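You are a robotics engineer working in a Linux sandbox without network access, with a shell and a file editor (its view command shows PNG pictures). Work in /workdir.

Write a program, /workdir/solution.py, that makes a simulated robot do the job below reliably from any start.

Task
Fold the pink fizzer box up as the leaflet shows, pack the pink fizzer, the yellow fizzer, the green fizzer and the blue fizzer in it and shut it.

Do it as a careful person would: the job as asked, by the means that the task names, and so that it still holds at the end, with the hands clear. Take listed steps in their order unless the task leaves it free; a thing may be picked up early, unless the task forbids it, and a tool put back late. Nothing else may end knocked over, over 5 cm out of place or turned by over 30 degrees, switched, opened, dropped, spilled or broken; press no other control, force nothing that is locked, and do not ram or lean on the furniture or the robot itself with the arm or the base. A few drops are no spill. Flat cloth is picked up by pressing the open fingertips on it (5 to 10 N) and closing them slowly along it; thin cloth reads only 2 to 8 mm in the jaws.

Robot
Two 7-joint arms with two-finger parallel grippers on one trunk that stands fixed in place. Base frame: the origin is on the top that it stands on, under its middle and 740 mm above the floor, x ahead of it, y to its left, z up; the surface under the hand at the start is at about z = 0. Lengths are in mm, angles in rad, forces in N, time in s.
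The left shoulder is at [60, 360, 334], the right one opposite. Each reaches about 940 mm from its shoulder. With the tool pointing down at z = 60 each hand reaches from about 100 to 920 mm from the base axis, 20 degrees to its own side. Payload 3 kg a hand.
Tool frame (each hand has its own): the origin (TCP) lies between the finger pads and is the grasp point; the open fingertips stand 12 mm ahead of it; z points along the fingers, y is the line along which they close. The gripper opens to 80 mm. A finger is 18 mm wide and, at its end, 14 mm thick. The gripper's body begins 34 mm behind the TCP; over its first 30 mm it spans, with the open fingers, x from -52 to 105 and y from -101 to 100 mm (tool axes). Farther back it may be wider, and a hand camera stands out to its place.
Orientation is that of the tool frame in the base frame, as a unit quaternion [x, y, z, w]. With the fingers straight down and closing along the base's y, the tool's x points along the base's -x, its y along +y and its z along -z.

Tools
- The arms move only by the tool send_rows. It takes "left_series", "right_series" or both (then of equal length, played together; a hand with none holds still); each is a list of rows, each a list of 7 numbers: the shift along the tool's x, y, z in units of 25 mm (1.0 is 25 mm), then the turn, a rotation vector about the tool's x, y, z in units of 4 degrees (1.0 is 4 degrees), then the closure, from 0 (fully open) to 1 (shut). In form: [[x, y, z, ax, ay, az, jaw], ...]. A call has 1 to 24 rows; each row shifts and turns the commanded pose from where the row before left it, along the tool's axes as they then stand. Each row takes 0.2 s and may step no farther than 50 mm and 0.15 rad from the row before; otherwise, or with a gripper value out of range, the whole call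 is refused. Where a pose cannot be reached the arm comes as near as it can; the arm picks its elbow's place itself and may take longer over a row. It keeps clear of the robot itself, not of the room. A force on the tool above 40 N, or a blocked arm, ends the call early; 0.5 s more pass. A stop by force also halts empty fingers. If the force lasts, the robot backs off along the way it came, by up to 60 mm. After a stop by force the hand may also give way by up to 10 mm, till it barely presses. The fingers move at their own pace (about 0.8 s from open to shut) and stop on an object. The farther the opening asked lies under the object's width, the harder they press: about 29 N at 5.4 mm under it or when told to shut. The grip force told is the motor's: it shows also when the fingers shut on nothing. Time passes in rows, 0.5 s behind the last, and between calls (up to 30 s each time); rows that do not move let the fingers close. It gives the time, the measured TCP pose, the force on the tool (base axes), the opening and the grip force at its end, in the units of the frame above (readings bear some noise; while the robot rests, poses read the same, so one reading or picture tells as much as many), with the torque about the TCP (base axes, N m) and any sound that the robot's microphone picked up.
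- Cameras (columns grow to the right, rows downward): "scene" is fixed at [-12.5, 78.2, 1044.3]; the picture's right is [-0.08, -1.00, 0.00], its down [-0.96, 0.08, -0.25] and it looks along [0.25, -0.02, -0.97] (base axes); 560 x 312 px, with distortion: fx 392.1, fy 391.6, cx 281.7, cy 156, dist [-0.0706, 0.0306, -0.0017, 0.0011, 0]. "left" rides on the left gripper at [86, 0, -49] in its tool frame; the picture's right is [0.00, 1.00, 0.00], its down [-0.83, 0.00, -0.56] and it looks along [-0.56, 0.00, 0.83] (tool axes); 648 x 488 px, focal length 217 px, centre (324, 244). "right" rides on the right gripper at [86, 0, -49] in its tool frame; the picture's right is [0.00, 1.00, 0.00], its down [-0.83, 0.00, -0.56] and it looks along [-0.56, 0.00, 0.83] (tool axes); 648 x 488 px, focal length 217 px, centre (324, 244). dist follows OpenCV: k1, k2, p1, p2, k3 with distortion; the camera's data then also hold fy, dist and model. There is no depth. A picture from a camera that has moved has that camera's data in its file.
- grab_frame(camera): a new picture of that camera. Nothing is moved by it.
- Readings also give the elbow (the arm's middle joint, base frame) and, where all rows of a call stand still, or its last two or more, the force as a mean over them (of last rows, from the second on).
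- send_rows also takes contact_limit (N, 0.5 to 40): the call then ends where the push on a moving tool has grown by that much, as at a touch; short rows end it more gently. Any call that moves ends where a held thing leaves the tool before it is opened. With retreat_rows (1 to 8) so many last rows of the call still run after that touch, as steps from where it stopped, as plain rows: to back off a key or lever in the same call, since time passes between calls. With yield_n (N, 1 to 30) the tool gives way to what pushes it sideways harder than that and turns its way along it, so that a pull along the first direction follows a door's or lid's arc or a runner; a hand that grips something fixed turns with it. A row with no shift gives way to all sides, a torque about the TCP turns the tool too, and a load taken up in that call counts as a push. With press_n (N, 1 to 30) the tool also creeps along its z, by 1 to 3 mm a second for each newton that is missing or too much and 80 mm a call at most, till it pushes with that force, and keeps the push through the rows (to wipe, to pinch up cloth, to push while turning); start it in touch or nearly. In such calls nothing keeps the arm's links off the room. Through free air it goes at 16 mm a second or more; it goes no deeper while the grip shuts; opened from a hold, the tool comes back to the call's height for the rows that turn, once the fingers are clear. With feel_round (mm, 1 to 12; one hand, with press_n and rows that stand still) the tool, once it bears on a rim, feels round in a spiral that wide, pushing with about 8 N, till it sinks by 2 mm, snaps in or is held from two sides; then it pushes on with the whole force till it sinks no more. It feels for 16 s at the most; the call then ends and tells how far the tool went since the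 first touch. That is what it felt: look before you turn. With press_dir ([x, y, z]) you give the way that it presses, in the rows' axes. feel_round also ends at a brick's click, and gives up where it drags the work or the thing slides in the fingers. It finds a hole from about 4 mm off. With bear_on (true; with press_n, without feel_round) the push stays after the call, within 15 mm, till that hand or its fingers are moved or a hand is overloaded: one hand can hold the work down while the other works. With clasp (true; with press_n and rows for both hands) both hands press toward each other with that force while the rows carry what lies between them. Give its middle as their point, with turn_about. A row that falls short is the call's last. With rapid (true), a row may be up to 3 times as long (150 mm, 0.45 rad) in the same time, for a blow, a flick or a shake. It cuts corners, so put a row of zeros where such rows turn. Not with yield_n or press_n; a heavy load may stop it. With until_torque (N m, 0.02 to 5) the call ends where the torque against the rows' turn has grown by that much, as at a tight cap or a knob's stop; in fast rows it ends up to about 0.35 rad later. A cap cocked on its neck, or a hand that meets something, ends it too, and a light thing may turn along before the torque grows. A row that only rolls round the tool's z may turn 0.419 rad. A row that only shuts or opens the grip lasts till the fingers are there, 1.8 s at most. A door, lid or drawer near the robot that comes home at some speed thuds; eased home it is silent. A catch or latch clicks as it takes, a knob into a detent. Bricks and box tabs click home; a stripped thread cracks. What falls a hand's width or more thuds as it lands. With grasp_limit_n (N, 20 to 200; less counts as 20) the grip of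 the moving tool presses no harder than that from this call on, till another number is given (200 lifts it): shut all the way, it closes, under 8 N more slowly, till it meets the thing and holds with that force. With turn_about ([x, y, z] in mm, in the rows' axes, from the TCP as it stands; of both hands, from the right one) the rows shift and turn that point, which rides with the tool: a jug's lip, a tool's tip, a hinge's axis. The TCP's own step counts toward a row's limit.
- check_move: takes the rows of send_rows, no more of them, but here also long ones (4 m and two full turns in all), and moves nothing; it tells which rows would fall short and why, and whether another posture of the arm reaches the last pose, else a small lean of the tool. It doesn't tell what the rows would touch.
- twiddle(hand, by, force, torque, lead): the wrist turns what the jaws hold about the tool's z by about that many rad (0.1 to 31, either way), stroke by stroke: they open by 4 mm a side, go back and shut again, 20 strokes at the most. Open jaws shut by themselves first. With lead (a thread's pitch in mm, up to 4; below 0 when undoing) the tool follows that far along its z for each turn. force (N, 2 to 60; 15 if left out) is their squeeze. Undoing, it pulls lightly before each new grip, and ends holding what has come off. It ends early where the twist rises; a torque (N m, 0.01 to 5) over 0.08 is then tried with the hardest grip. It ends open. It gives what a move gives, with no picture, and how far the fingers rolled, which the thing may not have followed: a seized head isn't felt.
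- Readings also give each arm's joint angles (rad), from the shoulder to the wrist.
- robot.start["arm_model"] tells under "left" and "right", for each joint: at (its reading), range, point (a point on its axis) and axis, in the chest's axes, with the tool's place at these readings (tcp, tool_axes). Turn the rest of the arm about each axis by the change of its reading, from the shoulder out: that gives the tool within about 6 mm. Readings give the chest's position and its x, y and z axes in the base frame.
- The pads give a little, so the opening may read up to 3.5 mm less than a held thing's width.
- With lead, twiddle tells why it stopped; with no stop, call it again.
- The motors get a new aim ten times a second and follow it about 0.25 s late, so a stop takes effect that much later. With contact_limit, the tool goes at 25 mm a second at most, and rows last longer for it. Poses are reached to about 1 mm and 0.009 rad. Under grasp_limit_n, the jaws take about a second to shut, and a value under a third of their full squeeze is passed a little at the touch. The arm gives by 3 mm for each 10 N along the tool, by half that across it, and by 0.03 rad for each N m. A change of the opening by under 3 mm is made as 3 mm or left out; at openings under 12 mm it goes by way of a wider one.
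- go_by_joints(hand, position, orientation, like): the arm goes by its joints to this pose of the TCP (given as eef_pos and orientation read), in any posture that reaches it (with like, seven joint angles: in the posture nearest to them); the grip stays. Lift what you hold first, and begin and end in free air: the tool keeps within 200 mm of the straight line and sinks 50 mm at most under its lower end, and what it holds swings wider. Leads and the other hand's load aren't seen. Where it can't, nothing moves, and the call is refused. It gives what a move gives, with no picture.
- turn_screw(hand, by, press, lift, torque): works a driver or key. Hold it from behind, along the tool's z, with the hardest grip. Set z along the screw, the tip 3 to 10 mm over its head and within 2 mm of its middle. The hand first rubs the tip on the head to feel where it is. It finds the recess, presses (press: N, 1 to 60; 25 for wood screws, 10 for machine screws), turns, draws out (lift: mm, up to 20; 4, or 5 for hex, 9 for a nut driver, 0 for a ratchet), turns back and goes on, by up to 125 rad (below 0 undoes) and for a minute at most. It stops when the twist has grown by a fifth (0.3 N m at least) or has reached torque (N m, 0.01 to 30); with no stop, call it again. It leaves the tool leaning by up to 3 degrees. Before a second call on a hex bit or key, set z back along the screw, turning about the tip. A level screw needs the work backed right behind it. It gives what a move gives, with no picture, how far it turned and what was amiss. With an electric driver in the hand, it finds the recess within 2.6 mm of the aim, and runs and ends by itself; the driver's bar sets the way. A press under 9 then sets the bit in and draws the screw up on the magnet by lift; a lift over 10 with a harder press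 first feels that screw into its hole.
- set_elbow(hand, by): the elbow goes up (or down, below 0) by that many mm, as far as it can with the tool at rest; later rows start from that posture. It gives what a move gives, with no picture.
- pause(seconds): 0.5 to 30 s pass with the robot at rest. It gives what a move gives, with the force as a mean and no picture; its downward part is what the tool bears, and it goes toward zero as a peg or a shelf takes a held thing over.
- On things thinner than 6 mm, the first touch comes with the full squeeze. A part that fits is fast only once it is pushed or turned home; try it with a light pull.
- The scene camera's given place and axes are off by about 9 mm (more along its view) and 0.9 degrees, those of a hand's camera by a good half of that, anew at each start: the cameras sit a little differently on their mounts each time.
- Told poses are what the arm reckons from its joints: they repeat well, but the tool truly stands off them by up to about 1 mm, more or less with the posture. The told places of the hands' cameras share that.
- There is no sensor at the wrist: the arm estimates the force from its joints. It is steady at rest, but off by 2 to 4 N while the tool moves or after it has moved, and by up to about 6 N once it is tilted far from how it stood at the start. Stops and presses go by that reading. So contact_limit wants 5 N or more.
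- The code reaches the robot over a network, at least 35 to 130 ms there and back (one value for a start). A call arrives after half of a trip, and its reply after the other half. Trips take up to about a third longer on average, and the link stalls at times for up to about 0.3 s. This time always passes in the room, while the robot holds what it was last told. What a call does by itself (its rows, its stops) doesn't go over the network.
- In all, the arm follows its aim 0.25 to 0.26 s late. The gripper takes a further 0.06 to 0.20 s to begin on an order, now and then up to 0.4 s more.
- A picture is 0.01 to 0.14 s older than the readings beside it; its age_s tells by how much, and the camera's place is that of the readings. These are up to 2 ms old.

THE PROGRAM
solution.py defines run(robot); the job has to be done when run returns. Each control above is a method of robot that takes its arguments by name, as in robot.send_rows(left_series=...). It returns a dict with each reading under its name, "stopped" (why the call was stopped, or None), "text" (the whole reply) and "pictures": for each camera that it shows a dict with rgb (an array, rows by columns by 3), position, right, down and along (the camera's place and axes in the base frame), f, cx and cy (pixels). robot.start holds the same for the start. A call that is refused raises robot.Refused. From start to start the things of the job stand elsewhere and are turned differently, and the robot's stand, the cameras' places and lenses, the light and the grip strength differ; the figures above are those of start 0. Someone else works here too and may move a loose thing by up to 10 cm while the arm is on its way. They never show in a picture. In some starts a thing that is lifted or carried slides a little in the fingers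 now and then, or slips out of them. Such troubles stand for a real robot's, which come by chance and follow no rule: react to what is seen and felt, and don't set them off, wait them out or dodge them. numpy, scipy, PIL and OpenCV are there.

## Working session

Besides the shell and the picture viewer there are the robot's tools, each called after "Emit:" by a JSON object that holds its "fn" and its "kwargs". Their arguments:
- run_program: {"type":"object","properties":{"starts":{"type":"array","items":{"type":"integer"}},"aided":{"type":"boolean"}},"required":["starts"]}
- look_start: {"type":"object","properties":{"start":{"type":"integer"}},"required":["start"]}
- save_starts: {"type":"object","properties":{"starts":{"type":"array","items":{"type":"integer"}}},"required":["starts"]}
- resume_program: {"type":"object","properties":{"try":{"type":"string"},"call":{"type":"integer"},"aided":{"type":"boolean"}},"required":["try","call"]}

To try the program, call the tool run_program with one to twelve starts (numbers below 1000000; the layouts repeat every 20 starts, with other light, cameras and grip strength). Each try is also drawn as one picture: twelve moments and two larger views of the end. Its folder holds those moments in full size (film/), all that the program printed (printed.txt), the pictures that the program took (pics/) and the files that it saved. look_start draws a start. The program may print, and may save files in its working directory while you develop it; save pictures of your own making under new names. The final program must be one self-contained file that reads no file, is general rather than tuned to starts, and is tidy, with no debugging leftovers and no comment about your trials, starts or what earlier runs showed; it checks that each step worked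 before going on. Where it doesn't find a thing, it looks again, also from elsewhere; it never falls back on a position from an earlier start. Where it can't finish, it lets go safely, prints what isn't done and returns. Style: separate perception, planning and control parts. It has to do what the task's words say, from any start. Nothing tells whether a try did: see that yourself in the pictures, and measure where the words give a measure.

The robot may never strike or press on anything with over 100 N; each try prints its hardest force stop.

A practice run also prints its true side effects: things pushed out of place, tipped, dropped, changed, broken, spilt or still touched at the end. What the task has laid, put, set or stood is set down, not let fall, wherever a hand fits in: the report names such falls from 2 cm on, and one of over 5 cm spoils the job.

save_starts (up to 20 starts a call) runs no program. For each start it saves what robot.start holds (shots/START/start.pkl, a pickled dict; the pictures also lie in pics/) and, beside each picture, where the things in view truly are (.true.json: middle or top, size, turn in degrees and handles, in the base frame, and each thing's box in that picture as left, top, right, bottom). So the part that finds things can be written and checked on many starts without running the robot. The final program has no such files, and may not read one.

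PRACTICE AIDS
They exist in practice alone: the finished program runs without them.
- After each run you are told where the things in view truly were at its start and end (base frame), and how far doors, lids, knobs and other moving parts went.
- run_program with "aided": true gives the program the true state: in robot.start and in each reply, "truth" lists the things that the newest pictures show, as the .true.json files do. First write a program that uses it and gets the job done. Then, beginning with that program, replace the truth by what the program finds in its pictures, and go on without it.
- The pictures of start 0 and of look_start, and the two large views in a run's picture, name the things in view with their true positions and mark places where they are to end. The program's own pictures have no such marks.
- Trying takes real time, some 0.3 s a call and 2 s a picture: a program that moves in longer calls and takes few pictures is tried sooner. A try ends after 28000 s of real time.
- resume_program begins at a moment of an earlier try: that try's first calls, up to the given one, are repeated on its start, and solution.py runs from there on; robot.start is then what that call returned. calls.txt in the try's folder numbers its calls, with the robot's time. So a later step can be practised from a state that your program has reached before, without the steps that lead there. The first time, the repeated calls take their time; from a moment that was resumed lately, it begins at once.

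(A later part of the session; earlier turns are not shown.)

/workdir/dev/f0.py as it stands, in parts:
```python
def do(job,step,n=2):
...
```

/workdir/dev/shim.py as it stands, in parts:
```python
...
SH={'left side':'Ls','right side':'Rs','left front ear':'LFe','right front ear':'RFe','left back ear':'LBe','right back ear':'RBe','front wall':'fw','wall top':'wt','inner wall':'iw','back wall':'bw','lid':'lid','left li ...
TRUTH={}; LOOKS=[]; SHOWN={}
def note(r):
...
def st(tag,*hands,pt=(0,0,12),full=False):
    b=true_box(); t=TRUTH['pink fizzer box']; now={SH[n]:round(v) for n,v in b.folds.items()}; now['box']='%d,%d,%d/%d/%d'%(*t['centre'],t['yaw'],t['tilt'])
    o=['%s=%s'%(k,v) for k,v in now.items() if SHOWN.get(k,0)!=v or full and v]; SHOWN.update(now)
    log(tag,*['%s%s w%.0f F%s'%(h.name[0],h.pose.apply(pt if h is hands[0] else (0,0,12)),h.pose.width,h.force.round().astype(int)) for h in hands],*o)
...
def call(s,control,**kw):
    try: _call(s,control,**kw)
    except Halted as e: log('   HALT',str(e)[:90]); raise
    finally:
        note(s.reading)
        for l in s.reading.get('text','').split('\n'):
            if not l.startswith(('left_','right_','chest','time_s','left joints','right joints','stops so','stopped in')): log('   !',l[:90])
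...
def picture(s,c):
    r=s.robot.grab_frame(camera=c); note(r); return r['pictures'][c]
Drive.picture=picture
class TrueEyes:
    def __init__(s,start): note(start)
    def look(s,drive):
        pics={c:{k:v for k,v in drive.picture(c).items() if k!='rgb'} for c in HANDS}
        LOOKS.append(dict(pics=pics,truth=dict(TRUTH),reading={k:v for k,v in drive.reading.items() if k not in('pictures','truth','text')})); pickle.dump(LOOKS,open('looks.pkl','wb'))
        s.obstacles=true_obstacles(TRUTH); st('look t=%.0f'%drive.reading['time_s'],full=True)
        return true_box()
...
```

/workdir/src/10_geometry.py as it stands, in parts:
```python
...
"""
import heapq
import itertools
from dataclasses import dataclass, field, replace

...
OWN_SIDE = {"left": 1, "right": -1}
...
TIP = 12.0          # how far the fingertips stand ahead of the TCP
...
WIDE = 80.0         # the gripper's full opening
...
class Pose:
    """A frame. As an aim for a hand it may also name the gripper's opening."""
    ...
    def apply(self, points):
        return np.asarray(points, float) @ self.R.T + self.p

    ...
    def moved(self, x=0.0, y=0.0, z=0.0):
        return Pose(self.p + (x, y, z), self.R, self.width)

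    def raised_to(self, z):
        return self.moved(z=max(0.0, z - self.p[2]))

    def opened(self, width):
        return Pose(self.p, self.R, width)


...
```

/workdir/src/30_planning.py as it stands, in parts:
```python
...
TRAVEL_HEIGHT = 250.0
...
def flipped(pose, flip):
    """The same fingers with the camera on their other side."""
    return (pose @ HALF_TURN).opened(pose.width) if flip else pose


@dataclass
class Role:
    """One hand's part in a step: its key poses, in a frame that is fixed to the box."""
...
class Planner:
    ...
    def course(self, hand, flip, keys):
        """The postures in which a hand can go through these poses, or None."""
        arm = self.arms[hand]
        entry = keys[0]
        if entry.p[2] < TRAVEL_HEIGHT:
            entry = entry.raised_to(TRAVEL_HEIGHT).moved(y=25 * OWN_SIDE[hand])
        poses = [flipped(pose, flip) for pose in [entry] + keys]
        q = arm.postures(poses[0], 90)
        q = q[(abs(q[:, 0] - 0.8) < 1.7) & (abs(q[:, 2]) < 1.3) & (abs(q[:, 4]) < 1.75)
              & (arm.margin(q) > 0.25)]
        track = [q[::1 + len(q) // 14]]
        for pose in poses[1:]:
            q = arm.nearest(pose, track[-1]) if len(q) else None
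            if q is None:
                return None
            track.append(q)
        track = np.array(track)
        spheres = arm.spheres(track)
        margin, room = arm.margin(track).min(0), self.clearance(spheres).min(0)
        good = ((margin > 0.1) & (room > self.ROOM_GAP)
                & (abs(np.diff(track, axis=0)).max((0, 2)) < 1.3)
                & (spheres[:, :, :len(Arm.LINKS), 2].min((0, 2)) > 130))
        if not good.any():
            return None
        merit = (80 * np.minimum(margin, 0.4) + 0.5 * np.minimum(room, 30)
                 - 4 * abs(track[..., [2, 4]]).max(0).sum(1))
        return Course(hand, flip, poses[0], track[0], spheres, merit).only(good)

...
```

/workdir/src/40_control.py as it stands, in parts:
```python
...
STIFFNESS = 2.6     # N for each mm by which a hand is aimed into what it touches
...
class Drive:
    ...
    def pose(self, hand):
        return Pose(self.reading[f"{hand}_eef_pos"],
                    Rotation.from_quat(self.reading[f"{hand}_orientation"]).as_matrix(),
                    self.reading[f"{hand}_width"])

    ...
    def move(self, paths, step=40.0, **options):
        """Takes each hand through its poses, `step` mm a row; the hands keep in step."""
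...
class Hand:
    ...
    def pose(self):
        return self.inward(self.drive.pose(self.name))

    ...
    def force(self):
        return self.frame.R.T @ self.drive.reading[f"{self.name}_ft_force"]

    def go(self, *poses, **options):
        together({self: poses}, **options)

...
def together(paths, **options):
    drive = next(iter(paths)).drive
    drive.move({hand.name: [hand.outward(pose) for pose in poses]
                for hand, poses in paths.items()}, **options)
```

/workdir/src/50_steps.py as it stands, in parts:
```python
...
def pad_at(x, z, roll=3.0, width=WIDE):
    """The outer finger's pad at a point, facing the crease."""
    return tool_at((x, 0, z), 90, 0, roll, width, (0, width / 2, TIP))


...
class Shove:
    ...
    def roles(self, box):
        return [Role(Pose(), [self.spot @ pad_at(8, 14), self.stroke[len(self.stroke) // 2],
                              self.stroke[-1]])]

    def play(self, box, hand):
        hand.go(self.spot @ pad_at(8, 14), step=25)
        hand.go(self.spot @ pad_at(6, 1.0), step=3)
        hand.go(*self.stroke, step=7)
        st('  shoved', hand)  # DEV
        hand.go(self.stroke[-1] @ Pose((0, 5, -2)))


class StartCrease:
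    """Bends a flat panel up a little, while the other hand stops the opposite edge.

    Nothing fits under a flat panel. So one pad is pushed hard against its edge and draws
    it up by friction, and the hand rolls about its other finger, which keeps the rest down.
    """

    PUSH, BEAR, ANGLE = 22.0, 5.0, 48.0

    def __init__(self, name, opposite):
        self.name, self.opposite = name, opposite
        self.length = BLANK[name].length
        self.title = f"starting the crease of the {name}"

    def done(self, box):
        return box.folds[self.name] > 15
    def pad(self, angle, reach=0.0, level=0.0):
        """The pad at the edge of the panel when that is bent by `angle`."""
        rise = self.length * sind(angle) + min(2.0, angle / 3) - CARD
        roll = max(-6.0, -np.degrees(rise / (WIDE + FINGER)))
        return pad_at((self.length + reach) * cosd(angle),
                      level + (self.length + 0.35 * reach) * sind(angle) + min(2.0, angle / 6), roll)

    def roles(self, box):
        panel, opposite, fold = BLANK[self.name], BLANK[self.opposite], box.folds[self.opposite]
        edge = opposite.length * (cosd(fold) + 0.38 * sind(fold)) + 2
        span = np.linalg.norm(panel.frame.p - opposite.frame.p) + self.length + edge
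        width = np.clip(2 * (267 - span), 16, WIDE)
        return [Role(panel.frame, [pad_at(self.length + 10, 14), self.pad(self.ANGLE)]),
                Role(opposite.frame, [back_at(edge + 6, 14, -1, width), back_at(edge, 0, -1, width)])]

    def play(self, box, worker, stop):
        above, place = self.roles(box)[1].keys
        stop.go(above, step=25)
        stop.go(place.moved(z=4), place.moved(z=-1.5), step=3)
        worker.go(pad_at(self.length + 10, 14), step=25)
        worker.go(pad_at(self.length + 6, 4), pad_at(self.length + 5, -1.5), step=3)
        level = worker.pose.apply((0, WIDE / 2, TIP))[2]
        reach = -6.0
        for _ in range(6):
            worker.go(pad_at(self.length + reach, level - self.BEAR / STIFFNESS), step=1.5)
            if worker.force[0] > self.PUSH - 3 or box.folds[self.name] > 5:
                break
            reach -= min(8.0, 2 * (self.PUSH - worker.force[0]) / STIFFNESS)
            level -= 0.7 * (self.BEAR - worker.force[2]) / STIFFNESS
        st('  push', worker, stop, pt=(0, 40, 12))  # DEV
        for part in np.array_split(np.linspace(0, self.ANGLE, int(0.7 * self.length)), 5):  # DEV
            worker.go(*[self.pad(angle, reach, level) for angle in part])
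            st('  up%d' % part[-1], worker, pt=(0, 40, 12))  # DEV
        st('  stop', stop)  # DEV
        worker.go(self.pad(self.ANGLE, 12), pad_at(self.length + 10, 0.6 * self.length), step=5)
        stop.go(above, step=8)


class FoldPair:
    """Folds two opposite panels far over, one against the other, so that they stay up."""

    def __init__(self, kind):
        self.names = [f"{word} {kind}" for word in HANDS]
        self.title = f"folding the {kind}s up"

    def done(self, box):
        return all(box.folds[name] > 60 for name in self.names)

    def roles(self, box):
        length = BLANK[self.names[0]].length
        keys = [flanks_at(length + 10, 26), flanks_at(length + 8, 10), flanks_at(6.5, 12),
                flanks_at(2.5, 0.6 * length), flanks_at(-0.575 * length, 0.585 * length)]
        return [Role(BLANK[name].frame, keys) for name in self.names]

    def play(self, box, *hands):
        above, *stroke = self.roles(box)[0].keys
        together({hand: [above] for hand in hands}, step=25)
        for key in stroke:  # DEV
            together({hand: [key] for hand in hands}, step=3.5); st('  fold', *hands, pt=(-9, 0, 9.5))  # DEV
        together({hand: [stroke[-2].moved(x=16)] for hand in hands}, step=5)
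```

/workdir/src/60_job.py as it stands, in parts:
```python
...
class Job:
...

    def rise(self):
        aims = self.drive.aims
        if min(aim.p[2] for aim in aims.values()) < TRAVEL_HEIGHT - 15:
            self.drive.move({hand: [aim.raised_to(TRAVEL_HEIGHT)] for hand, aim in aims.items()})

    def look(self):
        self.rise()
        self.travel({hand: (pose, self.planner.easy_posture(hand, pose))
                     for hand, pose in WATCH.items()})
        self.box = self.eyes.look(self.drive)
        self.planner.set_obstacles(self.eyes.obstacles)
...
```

```bash
cd /workdir; python3 - <<'E'
p='src/50_steps.py'; s=open(p).read()
a=s.index('    def play(self, box, worker, stop)'); b=s.index('class FoldPair')
s=s[:a]+'''    def play(self, box, worker, stop):
        above, place = self.roles(box)[1].keys
        for _ in range(3):
            together({worker: [pad_at(self.length + 14, 14)], stop: [above.moved(x=10)]}, step=20)
            with suppress(Halted):
                stop.go(place.moved(x=14, z=1.5), place.moved(z=1), place.moved(z=-1.5), step=3)
                self.stroke(worker, box.folds[self.name] < 5)
                break
        st('  stop', stop)  # DEV
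        worker.go(pad_at(self.length + 10, 0.6 * self.length), step=5)
        stop.go(above, step=8)

    def stroke(self, hand, flat):
        hand.go(pad_at(self.length + 8, 4), pad_at(self.length + 7, -1.5), step=3)
        level = hand.pose.apply((0, WIDE / 2, TIP))[2]
        reach = -8.0
        for _ in range(6):
            hand.go(pad_at(self.length + reach, level - self.BEAR / STIFFNESS), step=1.5)
            if hand.force[0] > self.PUSH - 3 or not flat:
                break
            reach -= min(8.0, 2 * (self.PUSH - hand.force[0]) / STIFFNESS)
            level -= 0.7 * (self.BEAR - hand.force[2]) / STIFFNESS
        st('  push', hand, pt=(0, 40, 12))  # DEV
        for part in np.array_split(np.linspace(0, self.ANGLE, int(0.7 * self.length)), 4):  # DEV
            hand.go(*[self.pad(angle, reach, level) for angle in part])
            st('  up%d' % part[-1], hand, pt=(0, 40, 12))  # DEV


'''+s[b:]
s=s.replace('PUSH, BEAR, ANGLE = 22.0','PUSH, BEAR, ANGLE = 26.0').replace('roll = max(-6.0,','roll = max(-2.0,')
s=s.replace('        hand.go(self.stroke[-1] @ Pose((0, 5, -2)))','        hand.go(self.stroke[-1] @ Pose((0, 5, -2)))')
open(p,'w').write(s)
p='src/10_geometry.py'; s=open(p).read()
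s=s.replace('import heapq\n','').replace('from dataclasses','from contextlib import suppress\nfrom dataclasses')
open(p,'w').write(s)
p='src/60_job.py'; s=open(p).read()
a=s.index('    def rise'); b=s.index('    def look')
s=s[:a]+'''    def rise(self):
        """Takes the hands straight up out of the box, then apart to the travel height."""
        low = {hand: aim for hand, aim in self.drive.aims.items() if aim.p[2] < TRAVEL_HEIGHT - 15}
        if low:
            self.drive.move({hand: [aim.raised_to(80)] for hand, aim in low.items()}, step=25)
            with suppress(Halted):
                self.drive.move({hand: [entry_over(hand, aim).opened(WIDE)]
                                 for hand, aim in low.items()})

'''+s[b:]
open(p,'w').write(s)
p='src/30_planning.py'; s=open(p).read()
s=s.replace('''        entry = keys[0]
        if entry.p[2] < TRAVEL_HEIGHT:
            entry = entry.raised_to(TRAVEL_HEIGHT).moved(y=25 * OWN_SIDE[hand])
        poses = [flipped(pose, flip) for pose in [entry] + keys]''','''        poses = [flipped(pose, flip) for pose in [entry_over(hand, keys[0])] + keys]''')
s=s.replace('''@dataclass
class Role:''','''def entry_over(hand, pose):
    """Where a hand travels to before it comes down to a pose."""
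    if pose.p[2] >= TRAVEL_HEIGHT:
        return pose
    return pose.raised_to(TRAVEL_HEIGHT).moved(y=25 * OWN_SIDE[hand])


@dataclass
class Role:''')
open(p,'w').write(s)
E
cat > dev/f1.py <<'E'
def run(robot):
    job=Job(robot); job.look()
    for s in[StartCrease('right side','left side'),StartCrease('left side','right side'),FoldPair('side')]:
        if not do(job,s): break
E
sed -i "s/st('look t=%.0f'%drive.reading\['time_s'\]/st('look t=%.0f n=%d'%(drive.reading['time_s'],NC[0])/; s/^TRUTH={};/NC=[0]; TRUTH={};/; s/^    try: _call(s,control,\*\*kw)/    NC[0]+=1\n&/; s/^    r=s.robot.grab_frame(camera=c);/    NC[0]+=1; r=s.robot.grab_frame(camera=c);/" dev/shim.py
sh dev/mk f1; grep -n grab runs/052_start13/calls.txt | head
```

```text
3:3 5.8 s grab_frame
4:4 5.9 s grab_frame
6:6 6.7 s grab_frame
7:7 6.8 s grab_frame
18:18 27.9 s grab_frame
19:19 28.0 s grab_frame
21:21 29.0 s grab_frame
22:22 29.0 s grab_frame
```

Emit:
{"fn": "resume_program", "kwargs": {"try": "052_start13", "call": 19, "aided": true}}

```text
start 13: the program ran to its end; ended at 70 s after 27 calls; force stops 0; side effects: none; picture: runs/053_start13/film.png
truly, at the start (base frame, mm): pink fizzer box middle [327.0, -59.0, 2.0], turned 171.0 degrees; pink fizzer middle [332.0, 333.0, 13.0], turned 94.0 degrees; pink fizzer box inside top [327.0, -61.0, 3.0], turned 171.0 degrees; yellow fizzer middle [327.0, 409.0, 13.0], turned 94.0 degrees; green fizzer middle [256.0, 328.0, 13.0], turned 94.0 degrees; blue fizzer middle [251.0, 404.0, 13.0], turned 94.0 degrees; fizzer box leaflet middle [599.0, 249.0, 133.0], turned -88.0 degrees; pink fizzer box left front ear middle [443.0, 22.0, 2.0], turned to -0.0 degrees (shut 90.0, open 0.0); pink fizzer box left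 side middle [429.0, -75.0, 2.0], turned to 0.0 degrees (shut 90.0, open 0.0); pink fizzer box inner wall middle [349.0, 84.0, 2.0], turned to 0.0 degrees (shut 90.0, open 0.0); pink fizzer box wall top middle [345.0, 60.0, 2.0], turned to -0.0 degrees (shut 90.0, open 0.0); pink fizzer box front wall middle [341.0, 35.0, 2.0], turned to -0.0 degrees (shut 90.0, open 0.0); fizzer tray middle [292.0, 368.0, 6.0], turned 94.0 degrees; pink fizzer box left back ear middle [414.0, -169.0, 2.0], turned to 0.0 degrees (shut 90.0, open 0.0); pink fizzer box right front ear middle [240.0, 53.0, 2.0], turned to -0.0 degrees (shut 90.0, open 0.0); pink fizzer box back wall middle [312.0, -154.0, 2.0], turned to -0.0 degrees (shut 90.0, open 0.0)
truly, at the end (base frame, mm): pink fizzer box middle [314.0, -167.0, 2.0], turned 172.0 degrees; pink fizzer middle [332.0, 333.0, 13.0], turned 94.0 degrees; pink fizzer box inside top [314.0, -169.0, 3.0], turned 172.0 degrees; green fizzer middle [256.0, 328.0, 13.0], turned 94.0 degrees; pink fizzer box left side middle [416.0, -182.0, 2.0], turned to -0.1 degrees (shut 90.0, open 0.0); pink fizzer box left back ear middle [402.0, -276.0, 2.0], turned to 0.0 degrees (shut 90.0, open 0.0); pink fizzer box back wall middle [300.0, -262.0, 2.0], turned to -0.0 degrees (shut 90.0, open 0.0); pink fizzer box left front ear middle [430.0, -86.0, 2.0], turned to 0.0 degrees (shut 90.0, open 0.0); pink fizzer box inner wall middle [335.0, -24.0, 2.0], turned to -0.0 degrees (shut 90.0, open 0.0); pink fizzer box left lid wing middle [378.0, -368.0, 2.0], turned to 0.1 degrees (shut 90.0, open 0.0); pink fizzer box front wall middle [328.0, -72.0, 2.0], turned to 0.2 degrees (shut 90.0, open 0.0); pink fizzer box wall top middle [332.0, -48.0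, 2.0], turned to -0.0 degrees (shut 90.0, open 0.0); pink fizzer box lid middle [286.0, -351.0, 2.0], turned to 0.0 degrees (shut 90.0, open 0.0); fizzer box leaflet middle [599.0, 249.0, 133.0], turned -88.0 degrees; pink fizzer box right side middle [212.0, -152.0, 5.0], turned to 9.2 degrees (shut 90.0, open 0.0); pink fizzer box right back ear middle [198.0, -246.0, 5.0], turned to 0.1 degrees (shut 90.0, open 0.0)
truly, parts that move: pink fizzer box left front ear turns from 90 (shut) to 0 (open) degrees: -0 at the start, -0 to -0 on the way, 0 at the end; pink fizzer box left side turns from 90 (shut) to 0 (open) degrees: 0 at the start, -0.1 to 3.2 on the way, -0.1 at the end; pink fizzer box inner wall turns from 90 (shut) to 0 (open) degrees: 0 at the start, 0 to 0 on the way, -0 at the end; pink fizzer box wall top turns from 90 (shut) to 0 (open) degrees: -0 at the start, -0 to -0 on the way, -0 at the end; pink fizzer box front wall turns from 90 (shut) to 0 (open) degrees: -0 at the start, -0 to 0.2 on the way, 0.2 at the end; pink fizzer box left back ear turns from 90 (shut) to 0 (open) degrees: 0 at the start, 0 to 0 on the way, 0 at the end; pink fizzer box right front ear turns from 90 (shut) to 0 (open) degrees: -0 at the start, -0 to 0.1 on the way, 0 at the end; pink fizzer box back wall turns from 90 (shut) to 0 (open) degrees: -0 at the start, -0 to 1.1 on the way, -0 at the end
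```

```bash
cd /workdir; sh dev/lg
```

```text
look t=29 n=3 box=310,-165,2/171/0
== starting the crease of the right side
   cast [('left', True), ('right', True)]
   gap 58 l m0.77 room inf r m0.48 room inf
  push l[29.4  0.7  0.4] w80 F[24 -1  6] box=323,-168,2/171/0
  up11 l[28.  -0.3  8.2] w80 F[21  2 -1] Rs=8 box=324,-167,2/170/0
  up24 l[27.5  0.3 16.3] w80 F[23  0  0] Ls=1 box=324,-168,6/171/2
  up36 l[25.4  0.5 22.6] w80 F[23  0 -1] bw=1 Rs=14 Ls=3 box=325,-168,6/171/3
  up48 l[12.2 -0.8 29.4] w80 F[ 1  1 -3] bw=0 Rs=9 Ls=0 box=315,-167,2/171/0
  stop r[76.3  0.4  0.7] w29 F[ 6 -1  4]
look t=69 n=25 Rs=9 box=314,-167,2/172/0
== starting the crease of the right side
   TROUBLE the arms have no room for it
look t=69 n=27 Rs=9 box=314,-167,2/172/0
```

```bash
cd /workdir && ls . src dev && cat src/10_geometry.py src/30_planning.py
```

```text
.:
__pycache__
dev
pics
runs
shots
solution.py
src
start0
w

dev:
base0.py
base1.py
coll.py
e1.py
e2.py
e3.py
e4.py
e5.py
e6.py
e7.py
e8.py
e9.py
env.py
f0.py
f1.py
hv.py
kin.py
kin0.py
lay.py
lg
mk
mont.py
ops1.py
ops2.py
pre.py
shim.py
t.py
viz.py

src:
10_geometry.py
30_planning.py
40_control.py
50_steps.py
60_job.py
"""Fold the pink fizzer box, pack the four fizzers in it and shut it.

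Lengths are in mm, forces in N and angles in degrees; only joint angles are in rad.
The parts of this file: geometry, perception, planning, control, the steps and the job.
"""
import itertools
from contextlib import suppress
from dataclasses import dataclass, field, replace

import cv2
import numpy as np
from scipy import ndimage
from scipy.optimize import least_squares
from scipy.spatial import cKDTree
from scipy.spatial.transform import Rotation

# ======================================================================================
# Geometry: poses, the robot's arms and the box's blank
# ======================================================================================

HANDS = ("left", "right")
OTHER = {"left": "right", "right": "left"}
OWN_SIDE = {"left": 1, "right": -1}
UP = np.array([0.0, 0.0, 1.0])
TIP = 12.0          # how far the fingertips stand ahead of the TCP
FINGER = 14.0       # a fingertip's thickness
WIDE = 80.0         # the gripper's full opening


def cosd(angle):
    return np.cos(np.radians(angle))


def sind(angle):
    return np.sin(np.radians(angle))


def wrap(angle):
    return (angle + 180) % 360 - 180


def heading(azimuth):
    return np.array([cosd(azimuth), sind(azimuth), 0.0])


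def turn(axis, angle):
    return cv2.Rodrigues(np.radians(angle) * np.asarray(axis, float))[0]


class Pose:
    """A frame. As an aim for a hand it may also name the gripper's opening."""

    def __init__(self, p=(0, 0, 0), R=np.eye(3), width=None):
        self.p, self.R, self.width = np.array(p, float), R, width

    def __matmul__(self, other):
        return Pose(self.apply(other.p), self.R @ other.R, other.width)

    def apply(self, points):
        return np.asarray(points, float) @ self.R.T + self.p

    def inverse(self):
        return Pose(-self.R.T @ self.p, self.R.T)

    def moved(self, x=0.0, y=0.0, z=0.0):
        return Pose(self.p + (x, y, z), self.R, self.width)

    def raised_to(self, z):
        return self.moved(z=max(0.0, z - self.p[2]))

    def opened(self, width):
        return Pose(self.p, self.R, width)


def on_table(x, y, yaw):
    return Pose((x, y, 0), turn(UP, yaw))


def tool_at(point, camera=0.0, pitch=0.0, roll=0.0, width=None, touch=(0, 0, TIP)):
    """The pose that puts the tool's point `touch` at `point`, fingers down.

    The camera stands toward the azimuth `camera`; the hand leans toward its camera by
    `pitch` and toward the tool's +y by `roll`.
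    """
    R = (turn(UP, camera - 180) @ turn((0, 1, 0), -pitch) @ turn((1, 0, 0), -roll)
         @ np.diag([-1.0, 1.0, -1.0]))
    return Pose(np.asarray(point, float) - R @ touch, R, width)


def _beads(link, start, end, radius, count):
    return [(link, centre, radius) for centre in np.linspace(start, end, count)]


class Arm:
    """Kinematics of one arm, and its shape as a string of spheres."""

    UPPER, FORE, ELBOW, WRIST, REACH = 316.0, 384.0, 82.5, 88.0, 207.0
    OFFSETS = np.array([(0, 0, 0), (0, 0, 0), (0, 0, UPPER), (ELBOW, 0, 0),
                        (-ELBOW, 0, FORE), (0, 0, 0), (-WRIST, 0, REACH)])
    LINKS = (_beads(2, (0, 0, -190), (0, 0, -80), 60, 3)
             + _beads(3, (0, -55, 0), (0, 55, 0), 60, 3)
             + _beads(4, (0, 0, -300), (0, 0, -220), 60, 3)
             + _beads(4, (0, 40, -180), (0, 40, -180), 48, 1)
             + _beads(4, (0, 75, -130), (0, 85, -60), 34, 3)
             + _beads(4, (0, 50, 0), (0, 80, 0), 52, 2)
             + _beads(5, (0, 0, 0), (-40, 0, 0), 50, 2)
             + _beads(5, (-88, 0, -36), (-88, 0, 64), 46, 4))
    HAND = (_beads(6, (0, -62, -122), (0, -62, -122), 28, 1)
            + _beads(6, (0, -72, -60), (0, 72, -60), 31, 7)
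            + _beads(6, (0, -78, -80), (0, 78, -80), 26, 7)
            + _beads(6, (-38, 0, -52), (-38, 0, -72), 22, 2)
            + _beads(6, (93, 0, -60), (93, 0, -60), 22, 1)
            + _beads(6, (45, 0, -82), (70, 0, -72), 10, 3)
            + _beads(6, (0, -47, -10), (0, 47, -10), 14, 2))
    RADII = np.array([radius for _, _, radius in LINKS + HAND])

    def __init__(self, hand, start):
        model = start["arm_model"][hand]
        self.shoulder = np.add(start["chest position"], model["point"][0])
        self.limits = np.array(model["range"], float)
        self.mirror = -OWN_SIDE[hand]
        self.signs = np.array([self.mirror, 1] * 3 + [self.mirror], float)

    def margin(self, postures):
        """How far each posture stays from the nearest joint limit."""
        return np.minimum(postures - self.limits[:, 0], self.limits[:, 1] - postures).min(-1)

    def spheres(self, postures):
        """The centres of the arm's spheres for each posture."""
        q = np.asarray(postures, float) * self.signs
        origin, R, frames = self.shoulder, np.eye(3), []
        for i, offset in enumerate(self.OFFSETS):
            origin = origin + R @ offset
            spin = np.outer(q[..., i], (0, 1, 0) if i % 2 else UP)
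            R = R @ Rotation.from_rotvec(spin).as_matrix().reshape(*q.shape[:-1], 3, 3)
            frames.append((origin, R))
        return np.stack([frames[i][0] + frames[i][1] @ (centre * (1, self.mirror, 1))
                         for i, centre, _ in self.LINKS + self.HAND], -2)

    def postures(self, pose, samples=120):
        """All postures that reach a pose, sampled along the last joint's range."""
        q7 = np.linspace(*self.limits[6], samples) * self.signs[6]
        tool = pose.R[:, 2]
        aside = np.outer(np.cos(q7), pose.R[:, 0]) - np.outer(np.sin(q7), pose.R[:, 1])
        axis6 = np.cross(tool, aside)
        wrist = pose.p - self.REACH * tool + self.WRIST * aside - self.shoulder
        span = np.linalg.norm(wrist, axis=1)
        ray = wrist / span[:, None]
        upper, fore = np.hypot(self.ELBOW, (self.UPPER, self.FORE))
        kinks = np.arctan2(self.ELBOW, (self.UPPER, self.FORE))

        def between(a, b, axis):
            return np.arctan2((np.cross(a, b) * axis).sum(1), (a * b).sum(1))

        found = []
        with np.errstate(invalid="ignore"):
            q4 = kinks.sum() + np.arccos((span**2 - upper**2 - fore**2) / (2 * upper * fore))
            bend = q4 - np.arctan2(self.ELBOW + fore * np.sin(q4 - kinks[1]),
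                                   self.UPPER + fore * np.cos(q4 - kinks[1]))
            along, across = ray @ tool, -(ray * aside).sum(1)
            for wrist_sign, shoulder_sign in itertools.product((1, -1), repeat=2):
                q6 = np.arctan2(across, along) + wrist_sign * np.arccos(
                    np.cos(bend) / np.hypot(along, across))
                q6 = (q6 + 1.5) % (2 * np.pi) - 1.5
                axis5 = np.outer(np.cos(q6), tool) - np.sin(q6)[:, None] * aside
                axis4 = np.cross(ray, axis5) / np.sin(bend)[:, None]
                axis3 = (np.cos(q4)[:, None] * axis5
                         - np.sin(q4)[:, None] * np.cross(axis4, axis5))
                q2 = shoulder_sign * np.arccos(axis3[:, 2])
                q1 = np.arctan2(shoulder_sign * axis3[:, 1], shoulder_sign * axis3[:, 0])
                axis2 = np.c_[-np.sin(q1), np.cos(q1), 0 * q1]
                found.append(np.c_[q1, q2, between(axis2, axis4, axis3), q4,
                                   between(axis4, axis6, axis5), q6, q7] * self.signs)
            found = np.vstack(found)
            return found[self.margin(found) > 0]

    def nearest(self, pose, like):
        """For each posture in `like`, the nearest one that reaches the pose, or None."""
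        found = self.postures(pose, 200)
        if not len(found):
            return None
        return found[((np.asarray(like)[..., None, :] - found) ** 2).sum(-1).argmin(-1)]


def _ring(centre, radius):
    return [centre + radius * heading(azimuth) for azimuth in range(0, 360, 20)]


# Surface points of the camera mast between the arms: its foot, its bar and its pole.
TRUNK = np.vstack([_ring((0, 0, z), 46) for z in (0, 20, 40)]
                  + [list(itertools.product(range(-120, 81, 10), (-23, 0, 23), (88, 105)))]
                  + [_ring((15 - 0.2 * z, 0, z), 20) for z in range(105, 700, 20)])

CARD = 3.0          # the card's thickness


@dataclass(frozen=True)
class Panel:
    """A panel of the flat blank: x runs across it, y from the base toward the lid."""

    parent: str
    crease: tuple       # a point of the crease that joins it to its parent
    azimuth: float      # the way in which it reaches out from that crease
    outline: np.ndarray

    @property
    def frame(self):
        """On the table under the crease, with x along the flat panel."""
        return on_table(*self.crease, self.azimuth)

    @property
    def length(self):
        return ((self.outline - self.crease) @ heading(self.azimuth)[:2]).max()


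def _blank():
    def across(half):
        return np.array(half + [(-x, y) for x, y in half[::-1]], float)

    panels = {
        "base": Panel("", (0, 0), 0, across([(81.5, -74), (81.5, 74)])),
        "front wall": Panel("base", (0, -74), -90, across([(82, -117), (82, -74)])),
        "wall top": Panel("front wall", (0, -117), -90, across([(79, -124), (79, -117)])),
        "inner wall": Panel("wall top", (0, -124), -90, across([(78, -167), (78, -124)])),
        "back wall": Panel("base", (0, 74), 90, across([(82, 74), (82, 117)])),
        "lid": Panel("back wall", (0, 117), 90, across([(77, 117), (77, 255)])),
        "lid flap": Panel("lid", (0, 255), 90, across([(71, 255), (60, 290)])),
    }
    for word, sign in (("right", 1), ("left", -1)):
        side, outward = f"{word} side", 90 - 90 * sign
        for name, parent, crease, azimuth, outline in (
            ("side", "base", (81.5, 0), outward,
             [(81.5, -71), (125, -71), (125, 71), (81.5, 71)]),
            ("front ear", side, (103, -70.7), -90,
             [(84, -128), (114, -128), (123, -109), (123, -70.7), (84, -70.7)]),
            ("back ear", side, (103, 70.7), 90,
             [(84, 70.7), (123, 70.7), (123, 102), (114, 121), (84, 121)]),
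            ("lid wing", "lid", (77, 198), outward,
             [(77, 122), (80, 122), (112, 162), (112, 235), (100, 249), (77, 249)]),
        ):
            panels[f"{word} {name}"] = Panel(parent, (sign * crease[0], crease[1]), azimuth,
                                             (np.array(outline, float) * (sign, 1))[::sign])
    return panels


BLANK = _blank()
CREASES = tuple(name for name, panel in BLANK.items() if panel.parent)


@dataclass(frozen=True)
class Box:
    """Where the box's base lies, and how far each crease is folded."""

    x: float
    y: float
    yaw: float
    folds: dict = field(default_factory=lambda: dict.fromkeys(CREASES, 0.0))

    @property
    def frame(self):
        return on_table(self.x, self.y, self.yaw)

    def folded(self, folds):
        return replace(self, folds={**self.folds, **folds})

    def placements(self):
        """For each panel, the map from the flat blank to the base frame."""
        placed = {"base": self.frame}
        for name in CREASES:
            panel = BLANK[name]
            pivot = np.array([*panel.crease, CARD / 2])
            R = turn(heading(panel.azimuth - 90), self.folds[name])
            placed[name] = placed[panel.parent] @ Pose(pivot - R @ pivot, R)
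        return placed


# ======================================================================================
# Planning: which hand does what and in which posture, and where the box should lie
# ======================================================================================

TRAVEL_HEIGHT = 250.0
HALF_TURN = Pose(R=np.diag([-1.0, -1.0, 1.0]))
WATCH = {"left": tool_at((350, 130, TRAVEL_HEIGHT), 90, -15),
         "right": tool_at((400, -220, TRAVEL_HEIGHT), -90, -15)}
ASIDE = {hand: tool_at((330, 330 * side, 400), 90 * side) for hand, side in OWN_SIDE.items()}


class Trouble(Exception):
    """A step could not be planned or did not go as planned."""


def flipped(pose, flip):
    """The same fingers with the camera on their other side."""
    return (pose @ HALF_TURN).opened(pose.width) if flip else pose


def entry_over(hand, pose):
    """Where a hand travels to before it comes down to a pose."""
    if pose.p[2] >= TRAVEL_HEIGHT:
        return pose
    return pose.raised_to(TRAVEL_HEIGHT).moved(y=25 * OWN_SIDE[hand])


@dataclass
class Role:
    """One hand's part in a step: its key poses, in a frame that is fixed to the box."""

    frame: Pose
    keys: list
    flips: tuple = (False, True)
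    hands: tuple = HANDS


@dataclass
class Course:
    """A way to play a role: the postures that can pass through all of its poses."""

    hand: str
    flip: bool
    entry: Pose
    postures: np.ndarray    # at the entry
    spheres: np.ndarray     # by pose, posture and sphere
    merit: np.ndarray

    def only(self, index):
        return replace(self, postures=self.postures[index], spheres=self.spheres[:, index],
                       merit=self.merit[index])


def arm_gaps(first, second):
    """The least gap between two arms for each pair of their sphere sets."""
    a, b = first.reshape(-1, 3), second.reshape(-1, 3)
    squares = (a * a).sum(1)[:, None] + (b * b).sum(1) - 2 * a @ b.T
    count, links = len(Arm.RADII), len(Arm.LINKS)
    allowance = Arm.RADII[:, None] + Arm.RADII
    allowance[links:, links:] -= 15     # the spheres overstate the hands
    gaps = np.sqrt(np.abs(squares)).reshape(-1, count, len(b) // count, count)
    gaps = (gaps - allowance[:, None]).min(1).min(-1)
    return gaps.reshape(first.shape[:-2] + second.shape[:-2])


def slide(spot, stride=12.0):
    """How the flat blank moves when a spot of its edge is pushed inward by a stride."""
    centre, gyration = np.array([0.0, 52.0, 0.0]), 150.0
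    inward = -spot.R[:, 0]
    lever = np.cross(spot.p - centre, inward)[2]
    advance = stride / (1 + (lever / gyration) ** 2)
    spin = np.degrees(advance * lever / gyration**2)
    return Pose(centre + turn(UP, spin / 2) @ inward * advance, turn(UP, spin)) @ Pose(-centre)


class Planner:
    ARM_GAP, ROOM_GAP = 10.0, 8.0

    def __init__(self, start):
        self.arms = {hand: Arm(hand, start) for hand in HANDS}
        self.set_obstacles(np.zeros((0, 3)))

    def set_obstacles(self, points):
        """Takes the surface points of all that must not be touched; adds the trunk."""
        self.obstacles = cKDTree(np.vstack([points, TRUNK]))

    def clearance(self, spheres):
        distance = self.obstacles.query(spheres, distance_upper_bound=120)[0]
        return (distance - Arm.RADII).min(-1)

    def course(self, hand, flip, keys):
        """The postures in which a hand can go through these poses, or None."""
        arm = self.arms[hand]
        poses = [flipped(pose, flip) for pose in [entry_over(hand, keys[0])] + keys]
        q = arm.postures(poses[0], 90)
        q = q[(abs(q[:, 0] - 0.8) < 1.7) & (abs(q[:, 2]) < 1.3) & (abs(q[:, 4]) < 1.75)
              & (arm.margin(q) > 0.25)]
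        track = [q[::1 + len(q) // 14]]
        for pose in poses[1:]:
            q = arm.nearest(pose, track[-1]) if len(q) else None
            if q is None:
                return None
            track.append(q)
        track = np.array(track)
        spheres = arm.spheres(track)
        margin, room = arm.margin(track).min(0), self.clearance(spheres).min(0)
        good = ((margin > 0.1) & (room > self.ROOM_GAP)
                & (abs(np.diff(track, axis=0)).max((0, 2)) < 1.3)
                & (spheres[:, :, :len(Arm.LINKS), 2].min((0, 2)) > 130))
        if not good.any():
            return None
        merit = (80 * np.minimum(margin, 0.4) + 0.5 * np.minimum(room, 30)
                 - 4 * abs(track[..., [2, 4]]).max(0).sum(1))
        return Course(hand, flip, poses[0], track[0], spheres, merit).only(good)

    def cast(self, frame, roles):
        """Gives each role a hand and a posture. Returns the two hands' courses, or None."""
        options = []
        for role in roles:
            keys = [frame @ role.frame @ key for key in role.keys]
            courses = [self.course(hand, flip, keys) for hand in role.hands for flip in role.flips]
            options.append([course for course in courses if course])
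        if len(roles) == 1:
            courses = [self.course(hand, False, [pose[hand]])
                       for hand in HANDS for pose in (WATCH, ASIDE)]
            options.append([course for course in courses if course])
        best, cast = -np.inf, None
        for a, b in itertools.product(*options):
            if a.hand != b.hand:
                gaps = np.minimum(arm_gaps(a.spheres[0], b.spheres[0]),
                                  arm_gaps(a.spheres[1:], b.spheres[1:]).min((0, 2)))
                merit = np.minimum(gaps, 55) + a.merit[:, None] + b.merit
                merit[gaps < self.ARM_GAP] = -np.inf
                i, j = np.unravel_index(merit.argmax(), merit.shape)
                if merit[i, j] > best:
                    best, cast = merit[i, j], (a.only(i), b.only(j))
        return cast

    def easy_posture(self, hand, pose):
        """The posture for a pose in free air with the elbow upright."""
        q = self.arms[hand].postures(pose, 300)
        q = q[(abs(q[:, 0] - 0.8) < 1.9) & (self.arms[hand].margin(q) > 0.22)]
        if not len(q):
            raise Trouble("a pose is out of reach")
        return q[np.argmin(abs(q[:, 2]) + 0.3 * abs(q[:, 4]))]

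    def route(self, now, goals):
        """Orders the joint moves to `goals` (hand: pose and posture), stepping aside if need be."""
        direct = [(hand, *goal) for hand, goal in goals.items()]
        aside = [(hand, ASIDE[hand], self.easy_posture(hand, ASIDE[hand])) for hand in goals]
        best, best_moves = -np.inf, None
        for count in range(len(aside) + 1):
            for first, then in itertools.product(itertools.permutations(aside, count),
                                                 itertools.permutations(direct)):
                state, least = dict(now), np.inf
                for hand, _, posture in first + then:
                    swept = self.arms[hand].spheres(np.linspace(state[hand], posture, 16)[1:])
                    still = self.arms[OTHER[hand]].spheres(state[OTHER[hand]])
                    least = min(least, arm_gaps(swept, still).min(), self.clearance(swept).min())
                    state[hand] = posture
                if least > 5:
                    return first + then
                if least > best:
                    best, best_moves = least, first + then
        if best < -5:
            raise Trouble("no clear way for the arms")
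        return best_moves
```

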